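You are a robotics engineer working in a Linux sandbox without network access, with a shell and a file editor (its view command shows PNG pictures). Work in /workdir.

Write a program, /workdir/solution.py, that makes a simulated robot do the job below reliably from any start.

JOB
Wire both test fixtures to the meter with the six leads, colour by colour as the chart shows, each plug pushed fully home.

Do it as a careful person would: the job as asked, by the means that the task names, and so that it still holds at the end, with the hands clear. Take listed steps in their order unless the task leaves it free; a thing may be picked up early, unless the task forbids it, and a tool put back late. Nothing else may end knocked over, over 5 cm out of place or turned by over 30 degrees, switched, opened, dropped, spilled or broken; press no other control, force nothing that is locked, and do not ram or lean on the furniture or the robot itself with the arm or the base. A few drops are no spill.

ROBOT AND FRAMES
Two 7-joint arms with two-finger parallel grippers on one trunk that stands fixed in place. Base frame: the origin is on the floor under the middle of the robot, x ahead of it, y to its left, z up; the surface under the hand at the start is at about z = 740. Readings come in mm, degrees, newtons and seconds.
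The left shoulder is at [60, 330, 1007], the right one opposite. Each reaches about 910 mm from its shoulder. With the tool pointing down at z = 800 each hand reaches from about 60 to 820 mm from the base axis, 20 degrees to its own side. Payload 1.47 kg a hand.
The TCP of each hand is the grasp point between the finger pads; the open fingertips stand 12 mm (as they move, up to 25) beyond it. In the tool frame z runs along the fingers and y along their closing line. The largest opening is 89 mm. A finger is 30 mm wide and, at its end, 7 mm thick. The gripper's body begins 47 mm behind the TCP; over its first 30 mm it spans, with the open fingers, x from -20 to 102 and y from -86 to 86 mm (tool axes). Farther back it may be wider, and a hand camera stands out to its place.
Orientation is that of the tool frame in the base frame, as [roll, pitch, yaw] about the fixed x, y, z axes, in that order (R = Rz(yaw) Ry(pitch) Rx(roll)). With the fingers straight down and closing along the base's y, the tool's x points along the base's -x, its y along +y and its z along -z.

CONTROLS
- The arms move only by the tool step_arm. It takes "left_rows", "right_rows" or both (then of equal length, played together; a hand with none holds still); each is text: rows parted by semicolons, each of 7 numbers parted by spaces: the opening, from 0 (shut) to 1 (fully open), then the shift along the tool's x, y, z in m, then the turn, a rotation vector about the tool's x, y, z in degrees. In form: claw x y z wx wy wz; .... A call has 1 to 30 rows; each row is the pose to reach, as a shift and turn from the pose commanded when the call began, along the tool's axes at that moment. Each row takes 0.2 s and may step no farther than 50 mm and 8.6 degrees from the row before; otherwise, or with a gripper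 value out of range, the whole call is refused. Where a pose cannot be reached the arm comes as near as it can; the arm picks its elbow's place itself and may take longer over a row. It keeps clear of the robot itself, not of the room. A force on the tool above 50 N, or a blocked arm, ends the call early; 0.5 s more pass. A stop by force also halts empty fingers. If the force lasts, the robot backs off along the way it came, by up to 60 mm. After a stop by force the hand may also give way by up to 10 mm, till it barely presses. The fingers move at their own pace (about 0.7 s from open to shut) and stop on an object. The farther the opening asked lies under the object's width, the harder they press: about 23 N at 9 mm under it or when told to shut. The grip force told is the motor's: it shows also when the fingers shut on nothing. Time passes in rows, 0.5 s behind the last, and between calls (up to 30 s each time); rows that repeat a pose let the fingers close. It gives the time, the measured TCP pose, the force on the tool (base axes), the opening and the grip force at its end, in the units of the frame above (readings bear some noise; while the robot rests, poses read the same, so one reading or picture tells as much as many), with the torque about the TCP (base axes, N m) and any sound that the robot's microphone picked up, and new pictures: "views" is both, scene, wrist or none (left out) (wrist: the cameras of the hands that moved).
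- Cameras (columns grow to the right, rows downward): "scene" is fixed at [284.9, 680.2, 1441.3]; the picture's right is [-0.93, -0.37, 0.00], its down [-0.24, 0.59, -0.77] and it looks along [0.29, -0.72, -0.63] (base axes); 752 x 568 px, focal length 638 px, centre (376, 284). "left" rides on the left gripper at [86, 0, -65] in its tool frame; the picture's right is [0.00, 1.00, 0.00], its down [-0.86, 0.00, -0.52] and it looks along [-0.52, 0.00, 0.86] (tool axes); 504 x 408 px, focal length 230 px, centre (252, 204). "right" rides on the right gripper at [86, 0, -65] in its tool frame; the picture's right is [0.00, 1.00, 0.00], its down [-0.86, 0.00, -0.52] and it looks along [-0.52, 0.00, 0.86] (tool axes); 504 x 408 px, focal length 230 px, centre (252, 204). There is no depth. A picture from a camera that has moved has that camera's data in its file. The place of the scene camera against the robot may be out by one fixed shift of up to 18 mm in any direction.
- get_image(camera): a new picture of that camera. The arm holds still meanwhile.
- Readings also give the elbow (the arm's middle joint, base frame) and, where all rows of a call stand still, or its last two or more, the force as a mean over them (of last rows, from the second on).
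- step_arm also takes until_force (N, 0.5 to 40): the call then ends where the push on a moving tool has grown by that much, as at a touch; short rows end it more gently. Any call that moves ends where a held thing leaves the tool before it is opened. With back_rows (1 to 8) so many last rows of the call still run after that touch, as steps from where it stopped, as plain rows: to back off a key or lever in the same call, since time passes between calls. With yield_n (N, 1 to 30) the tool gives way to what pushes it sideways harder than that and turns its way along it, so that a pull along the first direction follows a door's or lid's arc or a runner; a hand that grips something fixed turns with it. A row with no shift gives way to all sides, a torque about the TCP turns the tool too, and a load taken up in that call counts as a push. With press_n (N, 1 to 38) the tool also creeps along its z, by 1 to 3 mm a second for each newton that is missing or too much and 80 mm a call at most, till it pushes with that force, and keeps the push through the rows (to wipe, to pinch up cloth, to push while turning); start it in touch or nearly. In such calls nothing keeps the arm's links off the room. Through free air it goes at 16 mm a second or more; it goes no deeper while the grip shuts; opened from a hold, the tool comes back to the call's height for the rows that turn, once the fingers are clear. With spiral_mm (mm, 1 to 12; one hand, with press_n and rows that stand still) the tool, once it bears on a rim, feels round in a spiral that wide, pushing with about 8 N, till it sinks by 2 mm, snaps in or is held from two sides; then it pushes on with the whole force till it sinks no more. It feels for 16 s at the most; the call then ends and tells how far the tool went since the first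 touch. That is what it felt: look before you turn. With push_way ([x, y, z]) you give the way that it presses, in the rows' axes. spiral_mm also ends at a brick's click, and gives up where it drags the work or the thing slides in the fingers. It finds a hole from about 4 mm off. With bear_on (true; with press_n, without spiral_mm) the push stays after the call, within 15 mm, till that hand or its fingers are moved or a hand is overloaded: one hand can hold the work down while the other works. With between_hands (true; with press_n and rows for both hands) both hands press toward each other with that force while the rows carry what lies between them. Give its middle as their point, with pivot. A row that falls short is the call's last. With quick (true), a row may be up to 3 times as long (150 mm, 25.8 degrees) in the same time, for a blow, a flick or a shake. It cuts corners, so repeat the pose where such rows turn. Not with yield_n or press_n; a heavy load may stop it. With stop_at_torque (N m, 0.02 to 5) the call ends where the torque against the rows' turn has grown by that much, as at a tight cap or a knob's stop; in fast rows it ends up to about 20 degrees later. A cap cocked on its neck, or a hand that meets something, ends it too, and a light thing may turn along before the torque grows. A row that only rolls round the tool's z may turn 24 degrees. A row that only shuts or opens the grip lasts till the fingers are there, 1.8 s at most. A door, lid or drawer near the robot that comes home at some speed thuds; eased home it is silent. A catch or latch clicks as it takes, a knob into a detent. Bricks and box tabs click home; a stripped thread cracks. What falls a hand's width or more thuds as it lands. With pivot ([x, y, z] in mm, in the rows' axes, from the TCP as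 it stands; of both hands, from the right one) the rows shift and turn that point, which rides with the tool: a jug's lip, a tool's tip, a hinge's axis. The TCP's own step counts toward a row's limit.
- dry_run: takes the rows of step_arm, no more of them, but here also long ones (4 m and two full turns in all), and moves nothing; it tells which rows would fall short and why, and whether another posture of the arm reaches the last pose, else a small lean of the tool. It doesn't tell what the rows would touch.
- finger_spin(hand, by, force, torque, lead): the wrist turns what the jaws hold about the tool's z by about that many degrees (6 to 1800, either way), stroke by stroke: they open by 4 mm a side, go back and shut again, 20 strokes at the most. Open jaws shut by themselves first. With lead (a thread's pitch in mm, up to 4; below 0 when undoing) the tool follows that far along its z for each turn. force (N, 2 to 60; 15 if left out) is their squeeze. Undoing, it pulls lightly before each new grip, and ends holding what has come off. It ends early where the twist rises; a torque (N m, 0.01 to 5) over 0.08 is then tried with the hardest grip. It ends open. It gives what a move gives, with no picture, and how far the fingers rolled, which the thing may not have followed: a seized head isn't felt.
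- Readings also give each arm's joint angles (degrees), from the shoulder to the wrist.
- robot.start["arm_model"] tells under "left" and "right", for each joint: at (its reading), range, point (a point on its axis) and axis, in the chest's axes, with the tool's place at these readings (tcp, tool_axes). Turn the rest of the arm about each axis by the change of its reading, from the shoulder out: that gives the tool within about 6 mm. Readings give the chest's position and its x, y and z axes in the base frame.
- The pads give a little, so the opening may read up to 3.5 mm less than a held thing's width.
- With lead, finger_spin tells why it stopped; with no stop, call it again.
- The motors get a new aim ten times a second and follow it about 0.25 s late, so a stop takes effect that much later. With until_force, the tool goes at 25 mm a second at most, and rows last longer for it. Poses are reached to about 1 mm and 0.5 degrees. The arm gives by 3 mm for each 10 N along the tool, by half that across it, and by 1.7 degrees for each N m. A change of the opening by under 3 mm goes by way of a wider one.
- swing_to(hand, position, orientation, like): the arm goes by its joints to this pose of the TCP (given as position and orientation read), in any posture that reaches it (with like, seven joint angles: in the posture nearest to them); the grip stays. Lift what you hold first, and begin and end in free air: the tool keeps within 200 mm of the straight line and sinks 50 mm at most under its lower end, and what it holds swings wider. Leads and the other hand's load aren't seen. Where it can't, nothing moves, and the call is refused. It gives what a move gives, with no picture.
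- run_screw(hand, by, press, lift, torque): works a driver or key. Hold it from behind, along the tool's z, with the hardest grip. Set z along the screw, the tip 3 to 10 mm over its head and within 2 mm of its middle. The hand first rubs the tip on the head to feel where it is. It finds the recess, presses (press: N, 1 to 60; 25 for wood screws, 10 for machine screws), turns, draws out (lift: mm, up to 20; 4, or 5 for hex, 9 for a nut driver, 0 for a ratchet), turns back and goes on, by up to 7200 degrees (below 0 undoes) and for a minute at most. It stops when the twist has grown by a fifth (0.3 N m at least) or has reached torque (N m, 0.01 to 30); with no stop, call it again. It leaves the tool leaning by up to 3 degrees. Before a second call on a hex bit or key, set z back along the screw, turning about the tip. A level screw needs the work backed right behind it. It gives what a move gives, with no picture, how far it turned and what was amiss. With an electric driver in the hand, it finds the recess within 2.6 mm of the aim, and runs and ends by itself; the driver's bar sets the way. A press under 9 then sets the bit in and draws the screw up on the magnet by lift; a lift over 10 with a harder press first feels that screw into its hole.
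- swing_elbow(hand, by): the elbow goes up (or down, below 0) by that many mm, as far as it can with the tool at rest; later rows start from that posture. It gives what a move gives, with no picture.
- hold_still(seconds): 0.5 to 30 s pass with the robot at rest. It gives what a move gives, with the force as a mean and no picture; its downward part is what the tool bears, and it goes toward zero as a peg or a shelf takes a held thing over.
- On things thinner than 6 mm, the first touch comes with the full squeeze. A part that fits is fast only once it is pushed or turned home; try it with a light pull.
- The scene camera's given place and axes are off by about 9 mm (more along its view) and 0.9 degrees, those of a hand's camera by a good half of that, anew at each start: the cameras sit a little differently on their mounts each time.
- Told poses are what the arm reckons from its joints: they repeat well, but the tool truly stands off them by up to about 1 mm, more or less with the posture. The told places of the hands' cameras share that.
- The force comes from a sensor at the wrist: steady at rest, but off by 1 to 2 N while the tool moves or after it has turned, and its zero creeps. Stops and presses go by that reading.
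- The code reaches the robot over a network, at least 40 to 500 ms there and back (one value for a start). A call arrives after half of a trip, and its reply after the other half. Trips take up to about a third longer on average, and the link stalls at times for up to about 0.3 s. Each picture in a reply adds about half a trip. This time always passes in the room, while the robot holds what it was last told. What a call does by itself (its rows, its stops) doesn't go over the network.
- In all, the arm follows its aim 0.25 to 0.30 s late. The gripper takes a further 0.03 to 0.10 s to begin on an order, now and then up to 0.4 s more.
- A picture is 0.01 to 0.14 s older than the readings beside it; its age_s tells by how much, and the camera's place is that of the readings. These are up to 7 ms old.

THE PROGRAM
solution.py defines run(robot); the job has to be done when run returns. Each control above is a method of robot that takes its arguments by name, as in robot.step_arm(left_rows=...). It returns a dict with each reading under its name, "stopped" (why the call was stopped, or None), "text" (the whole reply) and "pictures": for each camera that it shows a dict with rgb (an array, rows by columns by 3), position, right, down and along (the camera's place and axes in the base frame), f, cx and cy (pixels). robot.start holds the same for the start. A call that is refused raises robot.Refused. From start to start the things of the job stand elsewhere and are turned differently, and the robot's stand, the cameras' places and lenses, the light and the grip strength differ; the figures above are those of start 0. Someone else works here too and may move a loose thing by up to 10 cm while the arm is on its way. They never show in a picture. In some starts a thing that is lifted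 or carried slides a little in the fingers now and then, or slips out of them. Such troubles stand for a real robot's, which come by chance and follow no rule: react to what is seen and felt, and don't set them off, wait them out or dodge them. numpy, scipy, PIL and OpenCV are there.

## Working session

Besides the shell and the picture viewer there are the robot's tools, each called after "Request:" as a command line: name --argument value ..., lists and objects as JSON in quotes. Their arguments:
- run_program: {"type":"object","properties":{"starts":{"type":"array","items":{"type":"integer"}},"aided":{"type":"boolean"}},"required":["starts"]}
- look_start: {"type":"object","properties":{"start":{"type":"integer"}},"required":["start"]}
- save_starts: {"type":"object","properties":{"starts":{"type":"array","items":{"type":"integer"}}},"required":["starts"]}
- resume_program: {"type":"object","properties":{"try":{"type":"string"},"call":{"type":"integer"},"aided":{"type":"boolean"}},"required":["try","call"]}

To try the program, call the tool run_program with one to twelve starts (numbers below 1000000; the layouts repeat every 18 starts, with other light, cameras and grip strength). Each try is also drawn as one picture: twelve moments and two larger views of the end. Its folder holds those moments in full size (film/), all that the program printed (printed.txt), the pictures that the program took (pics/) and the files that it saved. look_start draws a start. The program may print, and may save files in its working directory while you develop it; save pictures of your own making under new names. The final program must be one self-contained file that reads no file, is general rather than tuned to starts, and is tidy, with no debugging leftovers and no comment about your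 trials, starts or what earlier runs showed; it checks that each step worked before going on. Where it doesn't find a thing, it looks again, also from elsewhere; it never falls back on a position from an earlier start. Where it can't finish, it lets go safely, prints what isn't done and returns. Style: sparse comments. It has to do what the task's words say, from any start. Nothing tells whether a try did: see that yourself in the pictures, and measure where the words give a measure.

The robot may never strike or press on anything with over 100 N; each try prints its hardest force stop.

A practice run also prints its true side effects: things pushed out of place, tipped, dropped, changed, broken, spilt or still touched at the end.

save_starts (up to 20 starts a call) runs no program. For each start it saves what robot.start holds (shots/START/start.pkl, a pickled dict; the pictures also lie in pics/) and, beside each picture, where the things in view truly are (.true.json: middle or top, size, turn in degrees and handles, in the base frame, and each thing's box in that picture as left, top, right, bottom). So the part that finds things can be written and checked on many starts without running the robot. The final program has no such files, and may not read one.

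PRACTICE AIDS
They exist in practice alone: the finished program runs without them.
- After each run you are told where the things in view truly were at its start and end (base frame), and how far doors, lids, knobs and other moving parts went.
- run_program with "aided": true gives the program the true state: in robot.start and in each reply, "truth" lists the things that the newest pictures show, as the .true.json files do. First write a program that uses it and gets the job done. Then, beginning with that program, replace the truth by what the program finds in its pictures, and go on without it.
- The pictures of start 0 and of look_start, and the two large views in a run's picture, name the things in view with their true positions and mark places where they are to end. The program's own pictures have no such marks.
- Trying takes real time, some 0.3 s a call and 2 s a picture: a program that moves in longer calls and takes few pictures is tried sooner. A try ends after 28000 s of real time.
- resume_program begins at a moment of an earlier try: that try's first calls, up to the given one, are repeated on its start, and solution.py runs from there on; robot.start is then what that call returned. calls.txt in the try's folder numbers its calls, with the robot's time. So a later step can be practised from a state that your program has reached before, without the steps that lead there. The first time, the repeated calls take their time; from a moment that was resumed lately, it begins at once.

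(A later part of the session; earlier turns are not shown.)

```bash
cd /workdir && sed -n '421,$p' src/g_job.py; cat src/z_debug.py; cat build.sh; cat sh.py; cat ed.py
```

```text
            if not self.bench.open_colours(side):
                return
            plug = None
            try:
                leads = self.find_leads(side)
                if not leads:
                    return
                plug, socket = best_move([first_stage(self.bench, side, *lead) for lead in leads.values()],
                                         lambda p: 0.3 * self.misses_at(p.middle))
                plan, plugs = leads[plug.colour]
                self.mates.update({(side, p.colour): p for p in plugs if p is not plug})
                self.connect(plan, plug, socket)
                if socket.home:
                    continue
            except self.failures as failure:
                LOG("    !SETBACK", failure)  # DEBUG
                KEEP("fail", self.active.look(), self.active)  # DEBUG
                self.missed += [plug.middle] if plug else []
                self.recover()
            self.check(side)

    def check(self, side):
        for box in (side, "meter"):
            try:
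                self.inspect(side, box)
            except self.failures as failure:
                print(f"Checking side {side}: {failure}")
                self.recover()

    def look_over(self, sockets, aside):
        """Looks down on a group of sockets; gives the hand and how far each plug stands out, None where there is none."""
        own = self.hands[sockets[0].side]
        seat = self.bench.seat(sockets[1])
        position = seat.shoulder + aside * heading(seat.yaw + 90) + 150 * UP
        options = [(hand, camera_pose(position - (125 + 2 * tilt) * heading(seat.yaw), seat.yaw, tilt))
                   for hand in (own, *self.hands.values()) for tilt in (0, 8, 16)]
        hand, pose = next((option for option in options if option[0].can_take(option[1])), options[2])
        self.use(hand)
        self.travel(hand, hand.within_reach(pose), FULL_OPEN)
        view = hand.look()
        KEEP("check", view, hand, extra=[(p.colour, p.shoulder, p.yaw) for p in (self.bench.seat(s, hand) for s in sockets)])  # DEBUG
        with contextlib.suppress(Setback):
            self.bench.follow_box(sockets[0].box, hand, view)
        shifts = lattice((heading(seat.yaw), -16, 3, 0.5), (heading(seat.yaw + 90), -1.5, 1.5, 0.5))
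        gaps = []
        for seat in (self.bench.seat(socket, hand) for socket in sockets):
            seen = seek_outline(view, seat, shifts, -BARREL / 2)
            there = seen.score > 0.15 and colour_of(view, seen) == seen.colour
            gaps.append((seat.shoulder - seen.shoulder) @ heading(seat.yaw) if there else None)
            LOG("    %scheck %s score %.2f out" % ("!" * int(sockets[len(gaps) - 1].filled != (gaps[-1] is not None) or (gaps[-1] or 0) > 1.5), seat.colour, seen.score), gaps[-1])  # DEBUG
        return hand, gaps

    def inspect(self, side, box):
        """Notes which plugs of a group are home, and pushes in those that stand out."""
        sockets = [s for s in self.bench.sockets if (s.side, s.box) == (side, box)]
        hand, gaps = self.look_over(sockets, 0)
        if any(socket.filled != (out is not None) for socket, out in zip(sockets, gaps)):
            hand, gaps = self.look_over(sockets, 25 * hand.sign)
        for socket, out in zip(sockets, gaps):
            socket.filled = out is not None
            socket.home = socket.filled and out < (2.2 if socket.home else 1.2)
        for socket, out in zip(sockets, gaps):
            if socket.filled and not socket.home:
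                self.press(hand, socket, out)

    def press(self, hand, socket, out):
        seat = self.bench.seat(socket, hand)
        poses = [grip_pose(hand, seat, tilt).shifted(1.5 * UP - (out + 3) * heading(seat.yaw)) for tilt in (6, 12, 18)]
        pose = next(filter(hand.can_take, poses), poses[-1])
        self.travel(hand, pose.shifted(45 * UP - 20 * heading(seat.yaw)), OPENING)
        hand.move(pose.shifted(22 * UP), step=12)
        if hand.feel(pose, force=4):
            raise Setback("the fingers came down on something")
        hand.sounds = ""
        hand.set_opening(0)
        self.push_home(hand, socket)

    def work(self):
        for side in "AB":
            self.survey(side)
        for _ in range(4):
            for side in "BA":
                self.wire(side)
            for side in "AB":
                self.check(side)
            if all(socket.home for socket in self.bench.sockets):
                return

    def run(self):
        try:
            self.work()
            for side in "BA": self.overview(side, *VIEWPOINTS[0])  # DEBUG
        except self.failures as failure:
            print(f"Stopped: {failure}")
        self.recover()
        with contextlib.suppress(*self.failures):
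            self.park(self.active or self.hands["A"])
        left = [str(socket) for socket in self.bench.sockets if not socket.home]
        print("Not done: " + ", ".join(left) if left else "All twelve plugs are home.")


def run(robot):
    robot = Spy(robot)  # DEBUG
    Job(robot).run()


import pickle, time
np.set_printoptions(precision=1, suppress=True, linewidth=200)
LIMIT = 560
DBG = {"truth": None, "calls": 0, "clock": 0, "n": 0, "t0": time.time()}


class Spy:
    def __init__(self, robot):
        self._r = robot
        self.start, self.Refused = robot.start, robot.Refused
        DBG["truth"] = robot.start.get("truth")

    def __getattr__(self, name):
        def call(**kw):
            r = getattr(self._r, name)(**kw)
            DBG["calls"] += 1
            DBG["clock"] = r.get("clock", DBG["clock"])
            if r.get("truth"): DBG["truth"] = r["truth"]
            if name == "step_arm":
                DBG["last"] = r
                heard = re.findall(r"heard: (.*)", r["text"])
                if heard and heard != ["snap"]: LOG("    !heard", heard)
            return r
        return call


def LOG(*a):
    with open("log.txt", "a") as f:
        print("[%d %.0f]" % (DBG["calls"], DBG["clock"]), " ".join(str(x) for x in a).replace("array", ""), file=f)


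def MOVED(hand, goal, options):
    err = np.linalg.norm(hand.pose.nip - goal.nip)
    with open("joints.txt", "a") as f:
        print(DBG["calls"], "%.0f" % DBG["clock"], hand.side[0], *np.round([*hand.pose.nip, hand.pose.yaw, hand.pose.tilt]).astype(int), "|", *np.round(DBG["last"][hand.side + "_joint angles"]).astype(int), "| %.0f" % err, file=f)
    if DBG["calls"] > LIMIT: raise SystemError("limit")
    if (hand.stopped and "as much as was asked" not in hand.stopped) or (not options and (err > 3 or abs(hand.pose.yaw - goal.yaw) > 2)) or np.linalg.norm(hand.force) > 12:
        LOG("    !move", hand.side, goal.nip, "%.0f %.0f" % (goal.yaw, goal.tilt), "err %.1f %.1f" % (err, hand.pose.yaw - goal.yaw), hand.force, hand.stopped, DBG["last"][hand.side + "_joint angles"])


def KEEP(tag, view, hand, plug=None, extra=None):
    DBG["n"] += 1
    d = dict(rgb=cv2.imencode(".png", view.rgb.astype(np.uint8))[1], f=view.f, cx=view.centre[0] + .5, cy=view.centre[1] + .5, position=view.told_position,
             right=view.told_axes[:, 0], down=view.told_axes[:, 1], along=view.told_axes[:, 2], mount=hand.mount, tcp=view.tcp, tool=view.tool,
             width=view.width, side=hand.side, table=hand.table, boxes={n: (b.centre, b.yaw) for n, b in {**DBG['job'].bench.boxes, **hand.boxes}.items()},
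             plug=plug and (plug.colour, plug.shoulder, plug.yaw, plug.pitch), truth=DBG["truth"], extra=extra)
    pickle.dump(d, open("v%03d_%s.pkl" % (DBG["calls"], tag), "wb"))


def CHECK(tag, plug):
    c = plug.at(-9.5)
    T = [t for t in DBG["truth"] or [] if t["name"] == plug.colour + " plug" and np.linalg.norm(t["centre"] - c) < 25]
    s = ""
    if T:
        t = T[0]
        s = "| est-true %s yaw %.1f truetilt %s" % (c - t["centre"], (plug.yaw - t["yaw"]) % 180 - 90, t.get("tilt"))
    LOG("    %s %s yaw %.1f pitch %.1f score %.2f %s" % (tag, c, plug.yaw, plug.pitch, plug.score, s))
#!/bin/sh
# ./build.sh -> debug build;  ./build.sh final -> clean build
cd /workdir
if [ "$1" = final ]; then cat src/[a-y]_*.py | grep -v '# DEBUG$' > solution.py; else cat src/*.py > solution.py; fi
python3 -c "import solution" && wc -l solution.py
from dev import *
# sh.py run:call[:colour],...  draws the shift that would be chosen for plugs without way or room
import dev;dev.DBG={}
class R:
    start=pickle.load(open('shots/0/start.pkl','rb'));Refused=KeyError
R.start.setdefault('stopped',None);R.start.setdefault('text','')
def jobfor(run,v):
    job=Job(R);boxes={}
    for f in sorted(glob.glob(f'runs/{run}/v*_survey0.pkl')): boxes.update(kept(f).boxes)
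    job.bench.boxes=boxes
    for c,sh,yaw in v.d['extra']:
        min(job.bench.sockets,key=lambda s:flat_distance(job.bench.seat(s).shoulder,sh)).filled=True
    job.active=job.hands['A' if v.d['side']=='left' else 'B'];job.active.look=lambda:v
    return job
if __name__=='__main__':
  ims=[]
  for spec in sys.argv[1].split(','):
    run,call,*col=spec.split(':')
    v=kept(glob.glob(f'runs/{run}/v{int(call):03d}_over.pkl')[0]);job=jobfor(run,v)
    side='A' if v.d['side']=='left' else 'B'
    plan=job.bench.plan(job.active,380)
    for p in plan.plugs():
        if p.score<.6 or (col and p.colour[0]!=col[0]): continue
        ss=[s for s in job.bench.pair(side,p.colour) if not s.filled]
        if not ss: continue
        room=Room(plan,p,job.bench.seated(),230)
        if not col and job.bench.way(p,ss[0]) and room_for(room,p)>0: continue
        t=time.time()
        try: hold,goal=job.choose_hold(room,p,ss[0])
        except Setback as e: print(spec,e,time.time()-t);continue
        moved=[m for g,m in job.bench.pulls(p,hold) if np.allclose(g.nip,goal.nip)][0]
        print(spec,p.colour,p.middle,p.yaw,hold.hand.side,hold.length,hold.skew,'yaw %.0f tilt %d'%(hold.pose.yaw,hold.pose.tilt),goal.nip-hold.pose.nip,'%.1fs'%(time.time()-t))
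        im=np.ascontiguousarray(np.clip(plan.rgb*1.2,0,255).astype(np.uint8))
        P=lambda q:tuple(int(x) for x in np.round(q[:2]-plan.origin))
        for pose,c in((hold.pose,(0,255,0)),(goal,(255,0,255))):
            cv2.polylines(im,[np.array([P(pose.nip+a*15*heading(pose.yaw)+b*17*heading(pose.yaw+90)) for a,b in((1,1),(1.6,0),(1,-1),(-1,-1),(-1,1))])],True,c,1)
        cv2.arrowedLine(im,P(moved.at(-40)),P(moved.at(18)),(255,0,255),2)
        for q in room.cable: cv2.circle(im,P(q),1,(255,255,255),-1)
        r,c=P(p.middle)[::-1]
        im=cv2.copyMakeBorder(im,300,300,300,300,0)[r+100:r+500,c+60:c+380]
        ims.append(label(im.transpose(1,0,2)[::-1,::-1],spec[9:]))
  mosaic(ims,4,'tmp/a.png',1)
def sub(f,a,b):
    s=open(f).read(); assert s.count(a)==1,(f,a,s.count(a)); open(f,'w').write(s.replace(a,b))
def between(f,a,b,new):
    s=open(f).read(); i=s.index(a); j=s.index(b,i); open(f,'w').write(s[:i]+new+s[j:])
a,b,c,d,h,f,g,z=['src/'+n+'.py' for n in 'a_head b_rig c_plug d_cable e_hand f_bench g_job z_debug'.split()]
```

```bash
cd /workdir && cat src/d_cable.py src/e_hand.py
```

```text
TRACE_STEP = 5.0
TRACE_TURNS = np.array([0.0, -4, 4, -9, 9, -16, 16, -26, 26])


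def cable_start(plan, plug):
    """Where the cable leaves the plug in the plan, and its direction there."""
    tail, behind = plan.shadow(plan.view.project(plug.at(-BARREL - TAIL - np.array([0.0, 10.0]))))
    return tail[:2], yaw_of(behind - tail)


def follow(plan, plug, length):
    """Beam search along a plug's cable. Yields after each step the paths, their directions and mean support."""
    support = np.maximum(cv2.GaussianBlur(plan.lines[plug.colour], (0, 0), 0.8), 0.45 * (plan.any + 1 - plan.seen))
    start, yaw = cable_start(plan, plug)
    paths, yaws, totals = start[None, None], np.array([yaw]), np.zeros(1)
    for count in range(1, int(length / TRACE_STEP) + 1):
        parents = np.repeat(np.arange(len(yaws)), len(TRACE_TURNS))
        turns = np.tile(TRACE_TURNS, len(yaws))
        yaws = yaws[parents] + turns
        points = paths[parents, -1] + TRACE_STEP * np.c_[np.cos(np.radians(yaws)), np.sin(np.radians(yaws))]
        totals = totals[parents] + plan.read(support, points) - (turns / 30) ** 2
        order = np.argsort(-totals)
        cells = np.round(np.c_[points / 3, yaws % 360 / 12]) @ [1e6, 1e2, 1]
        keep = order[np.sort(np.unique(cells[order], return_index=True)[1])[:700]]
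        paths = np.concatenate([paths[parents[keep]], points[keep, None]], axis=1)
        yaws, totals = yaws[keep], totals[keep]
        yield paths, yaws, totals / count


def trace(plan, plug, length):
    """The likeliest course of the first stretch of a plug's cable, and its support."""
    *_, (paths, _, supports) = follow(plan, plug, length)
    return paths[0], float(supports[0])


def links(plan, seated, others):
    """For each of the other plugs, the support for a whole cable that runs there from the seated one."""
    ends = [cable_start(plan, other) for other in others]
    length = CABLE + (cable_start(plan, seated)[0] - seated.at(-BARREL - TAIL)[:2]) @ heading(seated.yaw)[:2]
    best = np.zeros(len(others))
    for paths, yaws, supports in follow(plan, seated, length + 50):
        misfit = abs((paths.shape[1] - 1) * TRACE_STEP - length)
        for k, (point, yaw) in enumerate(ends):
            there = (np.linalg.norm(paths[:, -1] - point, axis=1) < 5) & (np.abs(wrap(yaws - yaw - 180)) < 40)
            if misfit < 80 and there.any():
                best[k] = max(best[k], supports[there].max() - 0.3 * (misfit / 70) ** 2)
    return best


def far_end(plan, seated):
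    """Where the other plug of a lead should lie, going by its cable."""
    path, _ = trace(plan, seated, CABLE + BARREL / 2)
    return Plug.around(seated.colour, at_height(path[-1], plan.z), yaw_of(path[-1] - path[-7]))


def course(plan, plug):
    """A plug and its half of the lead, as a line."""
    return spaced([plug.at(PIN), plug.at(-BARREL), *trace(plan, plug, CABLE / 2)[0]])


class Room:
    """Tells how far a place is from everything but the given plug and the start of its cable."""

    def __init__(self, plan, plug, seated, length):
        self.plan = plan
        self.cable = trace(plan, plug, 1.7 * length)[0][:int(length / TRACE_STEP)]
        own, pin = np.zeros((2, *plan.seen.shape), np.uint8)
        for image, solid in zip((pin, own, own), plug.solids(3.0)):
            corners = plan.shadow(plan.view.project(solid))[:, :2] - plan.origin
            cv2.fillConvexPoly(image, cv2.convexHull(np.round(corners).astype(np.int32)), 1)
        cv2.polylines(own, [np.round(self.cable - plan.origin).astype(np.int32)], False, 1, 9)
        shade = cv2.dilate(own, np.ones((7, 7), np.uint8))
        foreign = [plan.lines[c] for c in ("red", "yellow") if c != plug.colour] + [plan.solid - plan.masks[plug.colour]]
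        taken = (np.maximum.reduce([plan.any * (1 - shade), plan.solid * (1 - own), *foreign]) > 0.6) * (1 - pin)
        _, labels, stats, _ = cv2.connectedComponentsWithStats(taken)
        taken[stats[labels, cv2.CC_STAT_AREA] < 30] = 0

        # Near a plug that is home a cable may hang in the air, and is then drawn out of its place.
        heights = [ramp(np.linalg.norm(plan.cells - other.at(-BARREL - TAIL)[:2], axis=2), 140, 10) for other in seated]
        if heights:
            hanging = np.dstack([plan.cells, plan.z + np.max(heights, axis=0) * (SOCKET_HEIGHT - BARREL_R)])
            taken |= plan.read(taken, plan.shadow(plan.view.project(hanging).reshape(-1, 2)).reshape(hanging.shape))
        taken[plan.seen < 0.5] = 1
        self.distance = cv2.distanceTransform(1 - taken, cv2.DIST_L2, 3)

    def around(self, points, yaw, ahead=FINGER_HALF, opening=OPENING):
        """The gap beside open fingers at each point; below zero, something lies under or between them."""
        half = opening / 2 + FINGER_THICK
        prints = lattice((heading(yaw), -FINGER_HALF, ahead, 3), (heading(yaw + 90), -half, half, half / 5))
        return self.plan.read(self.distance, points[..., None, :] + prints).min(axis=-1) - 1


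def lie(seated, other, loose):
    """The U that a lead forms from a seated plug to its other plug, and the latter, turned if it is loose."""
    back, left = -heading(seated.yaw), heading(seated.yaw + 90)
    knee = seated.at(-BARREL - TAIL - 25)
    end = other.middle if loose else other.at(-BARREL - TAIL - 25)
    apart = (end - knee) @ left
    bend = knee + np.outer((0.42 if loose else 0.5) * apart + np.copysign(22, apart) * np.array([-1, 1]), left)
    depths = np.linspace(max((end - knee) @ back, 0), 260, 20)
    lengths = [44 + flat_distance(knee, bend[0] + d * back) + flat_distance(end, bend[1] + d * back) for d in depths]
    bend = bend + np.interp(CABLE if loose else CABLE - 50, lengths, depths) * back
    if loose:
        other = Plug.around(other.colour, end, yaw_of(end - bend[1]))
    return spaced([seated.shoulder, knee, *bend, end, other.at(PIN)]), other


def trail(chain, shifts):
    """Where the points of a chain end up when its first one is drawn by each of the shifts."""
    lengths = np.linalg.norm(np.diff(chain, axis=0), axis=1)
    points = np.repeat(chain[:, None], len(shifts), axis=1)
    for _ in range(20):
        points[0] += shifts / 20
        for k, length in enumerate(lengths):
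            span = points[k] - points[k + 1]
            points[k + 1] += span * (1 - length / np.maximum(np.linalg.norm(span, axis=1, keepdims=True), length))
    return points


def spaced(corners):
    """Evenly spaced points along a line, seen from above."""
    corners = np.array([corner[:2] for corner in corners])
    run = np.r_[0, np.cumsum(np.linalg.norm(np.diff(corners, axis=0), axis=1))]
    steps = np.arange(0, run[-1], TRACE_STEP)
    return np.c_[np.interp(steps, run, corners[:, 0]), np.interp(steps, run, corners[:, 1])]


# ---------------------------------------------------------------- arms

WRIST_TO_TCP = 247.0


def tool_axes(yaw, tilt):
    """Fingers down, the camera looking along yaw, the fingertips swung forward by tilt."""
    return np.array([-heading(yaw, tilt), heading(yaw + 90), heading(yaw, tilt - 90)]).T


@dataclass
class Pose:
    """nip is the point between the ends of the fingers."""
    nip: np.ndarray
    yaw: float
    tilt: float

    @property
    def axes(self):
        return tool_axes(self.yaw, self.tilt)

    @property
    def tcp(self):
        return self.nip - FINGER_REACH * self.axes[:, 2]

    def shifted(self, shift):
        return Pose(self.nip + shift, self.yaw, self.tilt)

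    def at_height(self, z):
        return Pose(at_height(self.nip, z), self.yaw, self.tilt)

    def toward(self, other, share):
        return Pose(self.nip + share * (other.nip - self.nip), self.yaw + share * (other.yaw - self.yaw),
                    self.tilt + share * (other.tilt - self.tilt))


def camera_pose(position, yaw, tilt):
    return Pose(position + tool_axes(yaw, tilt) @ [-86.0, 0.0, 65.0 + FINGER_REACH], yaw, tilt)


class Hand:
    """One arm, with its own camera's measure of the cases and the table."""

    def __init__(self, robot, side):
        self.robot, self.side = robot, side
        self.sign = 1 if side == "left" else -1
        self.shoulder = np.add(robot.start["chest position"], robot.start["arm_model"][side]["point"][0])
        self.mount = np.zeros(6)
        self.boxes = {}
        self.table = ROUGH_TABLE_Z
        self.felt_table = 2.0
        self.sounds = ""
        self.unreached = []
        self.read(robot.start)
        self.opening = self.width

    def read(self, reply):
        self.tcp = np.array(reply[self.side + "_position"], float)
        self.axes = Rotation.from_euler("xyz", reply[self.side + "_orientation"], degrees=True).as_matrix()
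        self.force = np.array(reply.get(self.side + "_mean force", reply[self.side + "_ft_force"]), float)
        self.width = reply[self.side + "_width"]
        self.joints = reply[self.side + "_joint angles"]
        self.stopped = reply["stopped"]
        self.sounds += " ".join(re.findall(r"heard: (.*)", reply["text"]))

    def own_yaw(self, yaw):
        """The same direction, reached by turning the way that this wrist has room."""
        return wrap(yaw - 60 * self.sign) + 60 * self.sign

    @property
    def pose(self):
        ahead = -self.axes[:, 0]
        return Pose(self.tcp + FINGER_REACH * self.axes[:, 2], self.own_yaw(yaw_of(ahead)),
                    float(np.degrees(np.arcsin(ahead[2]))))

    def rows(self, poses):
        rows = []
        for pose in poses:
            shift = (pose.tcp - self.tcp) @ self.axes / 1000
            turn = Rotation.from_matrix(self.axes.T @ pose.axes).as_rotvec(degrees=True)
            rows.append(" ".join(f"{v:.5f}" for v in (min(self.opening / FULL_OPEN, 1.0), *shift, *turn)))
        return {self.side + "_rows": ";".join(rows)}

    def can_take(self, pose):
        """Whether the pose lies within the arm's stretch and the wrist's twist."""
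        wrist = pose.tcp - WRIST_TO_TCP * pose.axes[:, 2] - self.shoulder
        return 200 < np.linalg.norm(wrist) < 700 and -33 < self.sign * (pose.yaw - yaw_of(wrist)) < 220

    def within_reach(self, pose):
        for _ in range(30):
            if not self.can_take(pose):
                pose = pose.toward(Pose(at_height(self.shoulder + [400, 0, 0], pose.nip[2]), 0.0, pose.tilt), 0.04)
        return pose

    def send(self, goals, step, settle, **options):
        poses, last = [], self.pose
        for goal in goals:
            turn = np.hypot(goal.yaw - last.yaw, goal.tilt - last.tilt)
            count = int(max(np.linalg.norm(goal.nip - last.nip) / step, turn / 7.5)) + 1
            poses += [last.toward(goal, (k + 1) / count) for k in range(count)]
            last = goal
        poses += [last] * settle
        for first in range(0, len(poses), 30):
            self.read(self.robot.step_arm(**self.rows(poses[first:first + 30]), **options))
            MOVED(self, poses[first:first + 30][-1], options)  # DEBUG
            if self.stopped:
                break

    def move(self, *goals, opening=None, step=40.0, settle=0):
        """Goes through the goals on straight lines."""
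        if opening is not None:
            self.opening = opening
        for route in (goals, goals[-1:]):
            self.send(route, step, settle)
            if self.stopped:
                raise Setback(self.stopped)
            if self.is_at(goals[-1]):
                return
            if np.linalg.norm(self.force) > 10:
                break
        self.unreached.append(goals[-1])
        raise Setback("the arm fell short")

    def is_at(self, pose):
        return np.linalg.norm(self.pose.nip - pose.nip) < 6 and abs(wrap(self.pose.yaw - pose.yaw)) < 4

    @property
    def elbow_is_out(self):
        return 28 < self.joints[1] < 85 and 30 < self.joints[2] < 135 and self.joints[6] < 0

    def swing(self, pose):
        """Goes to a pose in free air with the elbow outward, so that no joint is near its stop."""
        like = [-65 - self.sign * yaw_of(pose.nip - self.shoulder), 55, 95, 110, -45, 95, -130]
        angles = Rotation.from_matrix(pose.axes).as_euler("xyz", degrees=True)
        LOG("    swing", self.side, self.joints)  # DEBUG
        self.read(self.robot.swing_to(hand=self.side, position=pose.tcp.tolist(), orientation=angles.tolist(), like=like))
        LOG("       to", self.joints, self.stopped)  # DEBUG

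    def feel(self, *goals, force, step=3.0):
        """Goes slowly till it meets that force; tells whether it did."""
        self.send(goals, step, 0, until_force=force)
        return bool(self.stopped)

    def draw(self, goal, force, step):
        """Like feel, but goes on after a passing jerk; tells whether it got to the goal."""
        for attempt in range(6):
            before = self.pose.nip
            if not self.feel(goal, force=force, step=step):
                return True
            LOG("    !jerk after %.0f" % np.linalg.norm(self.pose.nip - before), self.force)  # DEBUG
            if attempt and np.linalg.norm(self.pose.nip - before) < 12:
                break
        return False

    def set_opening(self, opening):
        self.opening = opening
        row = f"{min(opening / FULL_OPEN, 1.0):.4f} 0 0 0 0 0 0"
        self.read(self.robot.step_arm(**{self.side + "_rows": row}))

    @property
    def holds_plug(self):
        return self.opening == 0 and 11.0 < self.width < 14.4

    def look(self):
        picture = self.robot.get_image(camera=self.side)["pictures"][self.side]
        return View(picture, self.mount, self.tcp, self.axes, self.width)
```

```bash
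cd /workdir && cat src/b_rig.py src/c_plug.py; cat dig.py; cat dev.py; cat show.py top.py; ls runs
```

```text
# ---------------------------------------------------------------- meter and fixtures

@dataclass
class Box:
    """An instrument case; centre is the middle of the row of sockets on its front."""
    name: str
    centre: np.ndarray
    yaw: float

    @property
    def is_meter(self):
        return self.name == "meter"

    @property
    def offsets(self):
        return PITCH * np.array([3, 2, 1, -1, -2, -3] if self.is_meter else [1, 0, -1])

    @property
    def size(self):
        """Half width, depth, and height over the sockets."""
        return (134.0, 160.0, 68.0) if self.is_meter else (68.0, 120.0, 38.0)

    def sockets(self):
        return self.centre + np.outer(self.offsets, heading(self.yaw + 90))

    def corners(self, margin=0.0):
        half, depth, top = self.size
        return np.array([self.centre + d * heading(self.yaw) + s * heading(self.yaw + 90) + h * UP
                         for d in (-margin, depth) for s in (-half - margin, half + margin)
                         for h in (-SOCKET_HEIGHT, top)])

    def distance(self, points):
        """Level distance of points from the case."""
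        half, depth, _ = self.size
        q = points[..., :2] - self.centre[:2]
        d, s = q @ heading(self.yaw)[:2], q @ heading(self.yaw + 90)[:2]
        return np.hypot(np.maximum(np.maximum(-d, d - depth), 0), np.maximum(np.abs(s) - half, 0))


def panel_template(box, cell):
    """A coarse drawing of a case's front, and the heights of its rows."""
    paint = {"red": (0.9, 0.2, 0.2), "black": (0.17, 0.17, 0.2), "yellow": (1.05, 0.9, 0.15), None: (0.55, 0.58, 0.65)}
    half = box.size[0] - 6
    heights = np.arange(44.0 if box.is_meter else 34.0, -33, -cell)
    s, h = np.meshgrid(np.arange(-half, half + 0.1, cell), heights)
    image = np.ones(s.shape + (3,), np.float32)
    for offset, colour in zip(box.offsets, METER_COLOURS * 2 if box.is_meter else [None] * 3):
        image[np.hypot(s - offset, h) < RING_R] = paint[colour]
        image[np.hypot(s - offset, h) < 2.5] = 0.25
        image[(np.abs(s - offset) < 4.5) & (np.abs(h + 21) < 6)] = 0.65
    if box.is_meter:
        image[(np.abs(np.abs(s) - 2 * PITCH) < 40) & (np.abs(h - 30.5) < 9.5)] = 0.17
    else:
        image[(np.abs(s) < 39) & (h > 24)] = 0.62
    return cv2.GaussianBlur(image, (0, 0), 0.7), heights


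def find_panel(view, name, around, depth_range, side_range, yaws):
    """Sweeps upright planes through the picture; gives the case that matches best."""
    cell = 2.0
    template, heights = panel_template(Box(name, around, 0.0), cell)
    half = (template.shape[1] - 1) * cell / 2
    sides = np.arange(-side_range - half, side_range + half, cell)
    best, best_score = None, 0.3
    for yaw in yaws:
        ahead, left = heading(yaw), heading(yaw + 90)
        strip = around + sides[None, :, None] * left + heights[:, None, None] * UP
        for depth in np.arange(-depth_range, depth_range, 3.0):
            seen = view.sample(view.rgb, strip + depth * ahead, 0.0)
            scores = cv2.matchTemplate(seen, template, cv2.TM_CCOEFF_NORMED)[0]
            k = scores.argmax()
            if scores[k] > best_score and seen[:, k:k + template.shape[1]].std() > 4:
                best, best_score = Box(name, around + depth * ahead + (sides[k] + half) * left, float(yaw)), scores[k]
    if not best:
        raise Setback("a front panel was not seen")
    LOG("panel %.2f" % best_score)  # DEBUG
    return best


def find_rings(view, box, search, arc=360):
    """Pixel centres of a case's socket rings, by their index, going by so many degrees of their top."""
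    blue = np.ascontiguousarray(view.rgb[..., 2])
    left = heading(box.yaw + 90)
    turn = np.radians(90 + np.arange(4.5 - arc / 2, arc / 2, 9))
    spokes = np.outer(np.cos(turn), left) + np.outer(np.sin(turn), UP)
    steps = np.arange(-search, search + 0.1)
    shifts = (steps[:, None, None] * left + steps[None, :, None] * UP).reshape(-1, 3)
    radii = np.arange(RING_R - 3.5, RING_R + 3.5, 0.1)
    shape = np.c_[np.ones(len(turn)), np.cos(turn), np.sin(turn), np.cos(2 * turn), np.sin(2 * turn)]
    shape[:, 3:] *= arc == 360
    found = {}
    for index, point in enumerate(box.sockets()):
        outer, inner = (view.sample(blue, (point + shifts)[:, None] + r * spokes) for r in (RING_R + 2.5, RING_R - 2.5))
        contrast = np.percentile(np.nan_to_num(np.log((outer + 5) / (inner + 5))), 15, axis=1)
        if contrast.max() < 0.08:
            continue
        point = point + shifts[contrast.argmax()]
        for _ in range(3):
            profiles = view.sample(blue, point + radii[None, :, None] * spokes[:, None], 0.0)
            edge = radii[ndimage.gaussian_filter1d(profiles, 6, axis=1, order=1, mode="nearest").argmax(axis=1)]
            fit = np.linalg.lstsq(shape, edge, rcond=None)[0]
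            point = point + fit[1] * left + fit[2] * UP
        if np.std(edge - shape @ fit) < 0.45 and abs(fit[0] - RING_R) < 1.0 and np.hypot(*fit[3:]) < 0.8:
            found[index] = view.project(point)
    return found


def adjust(sightings, boxes, mount):
    """Fits a camera's mount and the cases' places to ring sightings: (view, case name, rings)."""
    names = list(boxes)
    begin = np.r_[mount, boxes[names[0]].centre[2], np.ravel([[*boxes[n].centre[:2], boxes[n].yaw] for n in names])]

    def placed(x):
        return {n: Box(n, at_height(row, x[6]), row[2]) for n, row in zip(names, x[7:].reshape(-1, 3))}

    def misses(x):
        cases = placed(x)
        return np.concatenate([(view.remount(x[:6]).project(cases[name].sockets()[list(rings)])
                                - list(rings.values())).ravel() for view, name, rings in sightings])

    def residuals(x):
        return np.r_[misses(x) / 0.3, x[:3] / 3.5, x[3:6] / 0.4, (x[6] - ROUGH_TABLE_Z - SOCKET_HEIGHT) / 3,
                     (x[7:] - begin[7:]) / 30]

    x = least_squares(residuals, begin, loss="soft_l1").x
    return x[:6], placed(x), float(np.percentile(np.abs(misses(x)), 80))


def find_again(view, box):
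    """A case's place from one view with a known mount; its sockets may hold plugs."""
    rings = find_rings(view, box, 9, 216)
    if len(rings) < 2:
        box = find_panel(view, box.name, box.centre, 110, 110, box.yaw + np.arange(-30, 31, 5))
        rings = find_rings(view, box, 9, 216)
    if len(rings) < 2:
        raise Setback("too few sockets were seen")
    points = view.meet(np.array(list(rings.values())), box.centre[2])
    left, centre = np.polyfit(box.offsets[list(rings)], points, 1)
    return Box(box.name, centre, yaw_of(left) - 90)


def find_hole(view, point, yaw, ring_is_black):
    """The socket's hole near the expected point, at the same height; None if it isn't seen."""
    left = heading(yaw + 90)
    s, h = np.meshgrid(*[np.arange(-4.5, 4.6, 0.3)] * 2)
    r = np.hypot(s, h)
    keep = (r < 4.5) & (h > -2.6)
    rim = 1.0 if ring_is_black else 0.7
    model = rim * ramp(r, 1.6, 2.8) + (-1.0 if ring_is_black else 0.3) * ramp(r, 2.7, 3.9)
    model = model[keep] - model[keep].mean()
    steps = np.arange(-3.5, 3.6, 0.2)
    centres = point + (steps[:, None, None] * left + steps[None, :, None] * UP).reshape(-1, 3)
    patch = np.outer(s[keep], left) + np.outer(h[keep], UP)
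    seen = view.sample(0.7 * view.rgb[..., 0] + 0.3 * view.rgb[..., 1], centres[:, None] + patch, 0.0)
    seen = seen - seen.mean(axis=1, keepdims=True)
    scores = seen @ model / (np.linalg.norm(seen, axis=1) * np.linalg.norm(model) + 1e-6)
    LOG("      hole score %.2f" % scores.max())  # DEBUG
    if scores.max() < 0.55:
        return None
    return view.meet(view.project(centres), point[2])[scores.argmax()]


# ---------------------------------------------------------------- plugs and cables

COLOURS = ("red", "yellow", "black")
PLUG_SCORE = 0.4
NEARBY = lattice((heading(0), -1, 1, 0.25), (heading(90), -1, 1, 0.25))
MAT_RGB = np.array([112.0, 152.0, 182.0], np.float32)
UNMIX = np.linalg.inv(np.array([MAT_RGB, [152, 34, 38], [170, 153, 26]])).astype(np.float32)


@dataclass
class Plug:
    """shoulder is where the pin leaves the barrel; yaw and pitch are those of the pin."""
    colour: str
    shoulder: np.ndarray
    yaw: float
    pitch: float = 0.0
    score: float = 0.0

    @staticmethod
    def around(colour, middle, yaw, pitch=0.0):
        return Plug(colour, middle + BARREL / 2 * heading(yaw, pitch), wrap(yaw), pitch)

    def at(self, along):
        return self.shoulder + np.multiply.outer(along, heading(self.yaw, self.pitch))

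    @property
    def middle(self):
        return self.at(-BARREL / 2)

    @property
    def spine(self):
        return self.at(np.linspace(0, -BARREL, 6))

    def place(self, points):
        frame = np.array([heading(self.yaw, self.pitch), heading(self.yaw + 90), heading(self.yaw, self.pitch + 90)])
        return self.shoulder + points @ frame

    def solids(self, margin=0.0):
        return [self.place(turned([(x, r + margin) for x, r in part])) for part in PLUG_PARTS]


PLUG_PARTS = ([(0, PIN_R), (PIN - 5, PIN_R), (PIN - 1, 1.4), (PIN, 0.6)],
              [(0, BARREL_R - 0.6), (-0.6, BARREL_R), (0.6 - BARREL, BARREL_R), (-BARREL, BARREL_R - 0.6)],
              [(-BARREL, TAIL_R), (-BARREL - TAIL, END_R)],
              [(-BARREL - TAIL + 1, END_R), (-BARREL - TAIL - 15, END_R + 3)])


def best_first(plugs):
    return sorted(plugs, key=lambda plug: -plug.score)


def turned(profile):
    turn = np.linspace(0, 2 * np.pi, 32, endpoint=False)
    return np.concatenate([np.c_[np.full(32, x), r * np.cos(turn), r * np.sin(turn)] for x, r in profile])


def outline(view, plug, front=PIN):
    """The plug's silhouette up to front: points in its own frame, outward picture normals, and which are the pin's."""
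    solids = [turned(part) for part in PLUG_PARTS]
    pixels = [view.project(plug.place(s)).astype(np.float32) for s in solids]
    rims = [cv2.convexHull(p, returnPoints=False)[:, 0] for p in pixels]
    spacing = 1.2 * view.f / max((plug.middle - view.position) @ view.axes[:, 2], 20)
    points, normals, pin = [], [], []
    for k in range(3):
        rim = np.append(rims[k], rims[k][0])
        sides = np.diff(pixels[k][rim], axis=0)
        lengths = np.linalg.norm(sides, axis=1) + 1e-6
        run = np.r_[0, np.cumsum(lengths)]
        for s in np.arange(0, run[-1], spacing):
            i = min(np.searchsorted(run, s, "right") - 1, len(sides) - 1)
            share = (s - run[i]) / lengths[i]
            pixel = tuple(map(float, pixels[k][rim[i]] + share * sides[i]))
            if all(cv2.pointPolygonTest(pixels[j][rims[j]], pixel, True) < -0.3 * spacing for j in range(4) if j != k):
                points.append(solids[k][rim[i]] * (1 - share) + solids[k][rim[i + 1]] * share)
                normals.append(np.array([sides[i, 1], -sides[i, 0]]) / lengths[i])
                pin.append(k == 0)
    keep = np.array(points)[:, 0] <= front
    return np.array(points)[keep], np.array(normals)[keep], np.array(pin)[keep]


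def balanced(view):
    """The picture with the blue mat brought to its usual colour."""
    pixels = view.rgb[::4, ::4].reshape(-1, 3)
    blueness = (pixels[:, 2] - pixels[:, 0]) / (pixels.sum(axis=1) + 60)
    mat = pixels[blueness >= 0.6 * np.percentile(blueness, 90) - 1e-6]
    return view.rgb * (MAT_RGB / np.maximum(np.percentile(mat, 65, axis=0), 1)).astype(np.float32)


def ground(image):
    return cv2.morphologyEx(cv2.GaussianBlur(image, (0, 0), 2), cv2.MORPH_CLOSE, np.ones((29, 29), np.uint8))


def dips(image, bottom, least):
    """How far each cell has sunk from its surroundings toward the bottom value, as a share."""
    level = ground(image)
    return (level - image) / np.maximum(level - bottom, least)


def ridges(tint):
    disc = cv2.getStructuringElement(cv2.MORPH_ELLIPSE, (13, 13))
    return ramp(cv2.morphologyEx(np.maximum(tint, 0).astype(np.float32), cv2.MORPH_TOPHAT, disc), 0.3, 1.0)


def unmixed(rgb, close):
    """Soft masks of each lead colour's bodies, of its thin lines, and of the mat."""
    parts, grey = rgb @ UNMIX, UNMIX.sum(axis=0)
    total = parts.sum(axis=2)
    blue, red, yellow = np.moveaxis(parts - (parts / grey).min(axis=2, keepdims=True) * grey, 2, 0)
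    mat = ground(blue)
    light = np.clip(mat, 0.6, 1.2)
    dark, dull = dips(np.minimum(total, light), 0.28, 0.2), dips(np.minimum(blue + red + yellow, light), 0.1, 0.4)
    black = np.maximum(dark, (dark + 2 * dull) / 3) * ramp(rgb[..., 0], 135, 110)
    no_shadow = np.maximum(ramp(blue / (total + 0.02), 0.88, 0.66), ramp(black, 0.85, 1.0)) if close else 1.0
    masks = ramp(red / light, 0.25, 0.6), ramp(yellow / light, 0.2, 0.5), ramp(black, 0.5, 0.75) * no_shadow
    lines = ridges(red / light / 0.33), ridges(yellow / light / 0.28), ridges(black / 0.55) * ramp(black, 0.3, 0.55)
    return masks, lines, ramp(mat, 0.25, 0.45)


class Plan:
    """A picture redrawn from above, 1 mm to the cell, with soft masks of each colour's bodies and thin lines."""

    def __init__(self, view, z, solids, reach):
        self.view, self.z = view, z
        self.origin = np.round(view.position[:2]) - reach
        self.cells = np.dstack(np.meshgrid(*[np.arange(2.0 * reach)] * 2)) + self.origin
        pixels = view.project(np.insert(self.cells, 2, z, axis=2))
        self.seen = 1 - read_pixels(view.cover(solids + view.fingers(3.0)), pixels, 1.0)
        self.rgb = cv2.GaussianBlur(read_pixels(balanced(view), pixels, 0.0), (0, 0), 0.6)
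        masks, lines, self.on_mat = unmixed(self.rgb, view.position[2] - z < 200)
        self.masks, self.lines = ({colour: (image * self.seen).astype(np.float32) for colour, image in zip(COLOURS, images)}
                                  for images in (masks, lines))
        self.solid = np.minimum(sum(self.masks.values()), 1)
        self.any = np.maximum.reduce([self.solid, *self.lines.values()])

    def read(self, image, points):
        return read_pixels(image, points[..., :2] - self.origin, 0.0)

    def shadow(self, pixels):
        return self.view.meet(pixels, self.z)

    def match(self, middle, yaw, reach):
        """Of each colour, the plug near this spot and with this yaw that explains the masks best."""
        view, plug, shifts = self.view, Plug.around("black", middle, yaw), reach * NEARBY
        points, normals, pin = outline(view, plug)
        scale = view.f / ((middle - view.position) @ view.axes[:, 2])
        edge, out = view.project(plug.place(points[~pin])), normals[~pin] * scale
        barrel = points[~pin, 0] > -BARREL
        behind, before = (view.project(plug.at(np.linspace(start, start + 20, 8))) for start in (-BARREL - TAIL - 22, PIN))
        body, halo, behind, before = (self.shadow(pixels) + shifts[:, None] for pixels in (
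            np.concatenate([edge - 1.6 * out, (edge - 4.5 * out)[barrel]]), edge + 1.8 * out, behind, before))

        def mean(image, places):
            return self.read(image, places).mean(axis=1)

        shape = mean(self.solid, body) - 0.25 * mean(self.solid, halo) - 0.6
        for colour in COLOURS:
            mask, line = self.masks[colour], self.lines[colour]
            scores = shape + 0.4 * mean(mask, body) - 0.55 * mean(mask, halo) + 0.2 * (mean(line, behind) - mean(line, before))
            trust = 0.7 + 0.3 * self.read(self.on_mat, middle[None])[0]
            yield Plug(colour, plug.shoulder + shifts[scores.argmax()], plug.yaw, 0.0, float(scores.max() * trust))

    def plugs(self, near=None):
        """The loose plugs, the best match first."""
        body = cv2.GaussianBlur(self.solid, (0, 0), 5)
        rows, columns = np.nonzero((body > 0.6) & (body == ndimage.maximum_filter(body, 11)))
        order = np.argsort(-(body + self.on_mat)[rows, columns])
        spots = [at_height(self.origin + (columns[k], rows[k]), self.z) for k in order]
        found = []
        for spot in [s for s in spots if near is None or flat_distance(s, near) < 40][:20]:
            rough = best_first(plug for yaw in range(0, 360, 15) for plug in self.match(spot, yaw, 7))[:4]
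            found += [plug for p in rough if p.score > 0.2 for d in (-5, 0, 5) for plug in self.match(p.middle, p.yaw + d, 3)]
        kept = []
        for plug in best_first(p for p in found if p.score > PLUG_SCORE):
            rivals = [k for k in kept if gap(plug.spine, k.spine) < 7]
            if all(k.colour != plug.colour and k.score < plug.score + 0.12 for k in rivals):
                kept.append(plug)
        return kept


def edge_images(view, colour):
    """Two pictures that brighten outward across the edge of the barrel and of the pin."""
    rgb = cv2.GaussianBlur(balanced(view), (0, 0), 0.7) + 8
    pin = np.log(rgb[..., 2] / rgb[..., 0])
    if colour == "black":
        return np.log(np.maximum(0.5 * (rgb[..., 1] + rgb[..., 2] - rgb[..., 0]), 4)) * 0.7, pin
    other = rgb[..., 2] if colour == "yellow" else rgb[..., 1]
    return (other - rgb[..., 0]) / 130, pin


def seek_outline(view, plug, shifts, front=PIN):
    """The plug after the shift that puts its outline best on the picture's edges."""
    points, normals, pin = outline(view, plug, front)
    pixels = view.project(plug.place(points) + shifts[:, None])
    body, metal = (read_pixels(image, pixels + 1.5 * normals) - read_pixels(image, pixels - 1.5 * normals)
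                   for image in edge_images(view, plug.colour))
    scores = np.tanh(np.nan_to_num(np.where(pin, 2 * metal, body))).mean(axis=1) - 0.001 * np.linalg.norm(shifts, axis=1)
    return Plug(plug.colour, plug.shoulder + shifts[scores.argmax()], plug.yaw, plug.pitch, float(scores.max()))


def colour_of(view, plug):
    patch = plug.place(lattice((heading(0), 2 - BARREL, -4, 2), (heading(90), -4, 4, 1)))
    _, red, yellow = np.median(view.sample(balanced(view), patch, 0.0), axis=0) @ UNMIX
    return "black" if abs(red - yellow) < 0.11 else "red" if red > yellow else "yellow"


def fit_outline(view, plug, axes, spreads, search, front=PIN):
    """Moves the plug along the given axes (x, y, z, yaw, pitch) till its outline lies on the picture's edges.

    The score of the result is the share of the barrel's outline that was found."""
    images = edge_images(view, plug.colour)
    axes, spreads = np.asarray(axes, float), np.asarray(spreads, float)
    scale = view.f / ((plug.middle - view.position) @ view.axes[:, 2])

    def moved(x):
        d = x @ axes
        return Plug.around(plug.colour, plug.middle + d[:3], plug.yaw + d[3], plug.pitch + d[4])

    x = np.zeros(len(axes))
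    for span in (search, search * 0.7, 1.5, 1.0):
        points, normals, pin = outline(view, moved(x), front)
        pixels = view.project(moved(x).place(points))
        steps = np.arange(-span * scale - 2, span * scale + 2, 0.1)
        lines = pixels[:, None] + steps[None, :, None] * normals[:, None]
        profiles = np.where(pin[:, None], read_pixels(images[1], lines), read_pixels(images[0], lines))
        slopes = np.nan_to_num(ndimage.gaussian_filter1d(profiles, 6, axis=1, order=1, mode="nearest")) * 10
        peaks = (slopes * np.exp(-0.5 * (steps / (span * scale)) ** 2)).argmax(axis=1)
        for _ in range(6):
            around = np.clip(peaks[:, None] + [0, -1, 1], 0, len(steps) - 1)
            peaks = around[np.arange(len(peaks)), np.take_along_axis(slopes, around, 1).argmax(axis=1)]
        weights = ramp(slopes[np.arange(len(peaks)), peaks], 0.02, 0.1) * np.where(pin, 0.6, 1.0)
        edges = pixels + steps[peaks, None] * normals

        def misses(x):
            return ((view.project(moved(x).place(points)) - edges) * normals).sum(axis=1)

        for _ in range(2):
            trust = weights / np.sqrt(1 + (misses(x) / (0.5 * span * scale)) ** 2)
            x = least_squares(lambda x: np.r_[misses(x) * trust / 0.7, x / spreads], x, max_nfev=8).x
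    result = moved(x)
    result.score = float(np.mean(((np.abs(misses(x)) < max(1.0, 0.6 * scale)) & (weights > 0.2))[~pin]))
    return result
import sys,glob,re
# digest: only the episodes that were not plain
for run in sorted(glob.glob('runs/'+sys.argv[1])):
    print('#####',run);txt=open(run+'/log.txt').read().split('\n');eps=[[]]
    for l in txt:
        if ' == ' in l: eps.append([])
        eps[-1].append(l)
    for e in eps:
        if any(re.search(r'!|shift' + ('' if len(sys.argv)>2 else r'|entry \[.*[1-9]'),l) for l in e):
            for l in e:
                if re.search(r'==|!|shift|regrip|entry' ,l): print(re.sub(r' +',' ',l)[:170])
                elif re.search(r'touch at|\]  +width',l): print('   ',l.split()[2][0]+l.split()[-1],end='')
            print()
import glob,time,sys,os
from util import *
for f in sorted(glob.glob('/workdir/src/[a-g]_*.py')): exec(compile(open(f).read(),f,'exec'))
LOG=print
np.set_printoptions(precision=1,suppress=True,linewidth=200)
CAM=np.array([[0,1,0],[-.857,0,-.515],[-.515,0,.857]]).T
def mkview(path,mount=np.zeros(6),width=89):
    c=load(path);R=np.array([c['right'],c['down'],c['along']]).T@CAM.T
    return View(c,mount,c['position']-R@[86,0,-65],R,width)
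def draw(view,plugs,k=2):
    im=cv2.resize(view.rgb,None,fx=k,fy=k,interpolation=cv2.INTER_CUBIC).clip(0,255).astype(np.uint8)
    for p in plugs:
        for u in (view.project(p.place(outline(view,p)[0]))+.5)*k-.5: cv2.circle(im,tuple(map(int,u.round())),0 if k<3 else 1,(0,255,0),-1)
        cv2.putText(im,'%s%.2f'%(p.colour[0],p.score),tuple(map(int,view.project(p.at(35))*k)),0,.45,(255,255,255),1)
    return im
def kept(path):
    d=pickle.load(open(path,'rb'));d['rgb']=cv2.imdecode(d['rgb'],1)
    v=View(d,d['mount'],d['tcp'],d['tool'],d['width']);v.d=d
    v.plug=Plug(*d['plug']) if d['plug'] else None
    v.boxes={n:Box(n,*b) for n,b in d['boxes'].items()};v.name=os.path.basename(path)[1:-4]
    return v
def label(im,t):
    im=np.ascontiguousarray(np.clip(im,0,255).astype(np.uint8));cv2.putText(im,t,(3,14),0,.5,(255,255,255),1);return im
from dev import *
# show.py run:from-to[,..] pattern[,pattern] [cols] [scale]   (pictures turned upright)
ims=[]
for spec in sys.argv[1].split(','):
    run,rng=(spec.split(':')+['0-9999'])[:2];a,b=map(int,rng.split('-'))
    fs=sorted(f for p in sys.argv[2].split(',') for f in glob.glob(f'runs/{run}/v*_{p}*.pkl') if a<=int(os.path.basename(f)[1:].split('_')[0])<=b)
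    ims+=[label(v.rgb[::-1,::-1][50:360,92:-92]*1.2,run.split('start')[1]+':'+v.name) for v in map(kept,fs)]
mosaic(ims,int(sys.argv[3]) if len(sys.argv)>3 else 5,'tmp/a.png',float(sys.argv[4]) if len(sys.argv)>4 else 1)
from dev import *
# top.py run:from-to[,run:from-to] pattern[,pattern] [cols] [scale] [half width]
ims=[];H=int(sys.argv[5]) if len(sys.argv)>5 else 220
for spec in sys.argv[1].split(','):
    run,rng=(spec.split(':')+['0-9999'])[:2];a,b=map(int,rng.split('-'))
    fs=sorted(f for p in sys.argv[2].split(',') for f in glob.glob(f'runs/{run}/v*_{p}*.pkl') if a<=int(os.path.basename(f)[1:].split('_')[0])<=b)
    for v in map(kept,fs):
        m=v.boxes['meter'].centre
        y,x=np.meshgrid(v.position[1]+np.arange(H,-H,-1.),m[0]+np.arange(50,-300,-1.))
        ims.append(label(v.sample(balanced(v),np.dstack([x,y,0*x+746]),0)*1.2,run.split('start')[1]+':'+v.name))
mosaic(ims,int(sys.argv[3]) if len(sys.argv)>3 else 4,'tmp/a.png',float(sys.argv[4]) if len(sys.argv)>4 else .8)
002_start9
003_start9
004_start9
005_start9
006_start0
006_start11
006_start13
006_start14
006_start17
006_start2
006_start5
006_start7
007_start9
008_start14
008_start5
008_start9
009_start14
009_start5
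009_start9
010_start0
010_start2
010_start3
010_start6
010_start7
010_start8
011_start7
011_start8
012_start5
013_start3
013_start7
013_start8
014_start19
014_start22
014_start28
014_start8
015_start26
015_start29
015_start30
015_start31
015_start33
015_start34
015_start35
```

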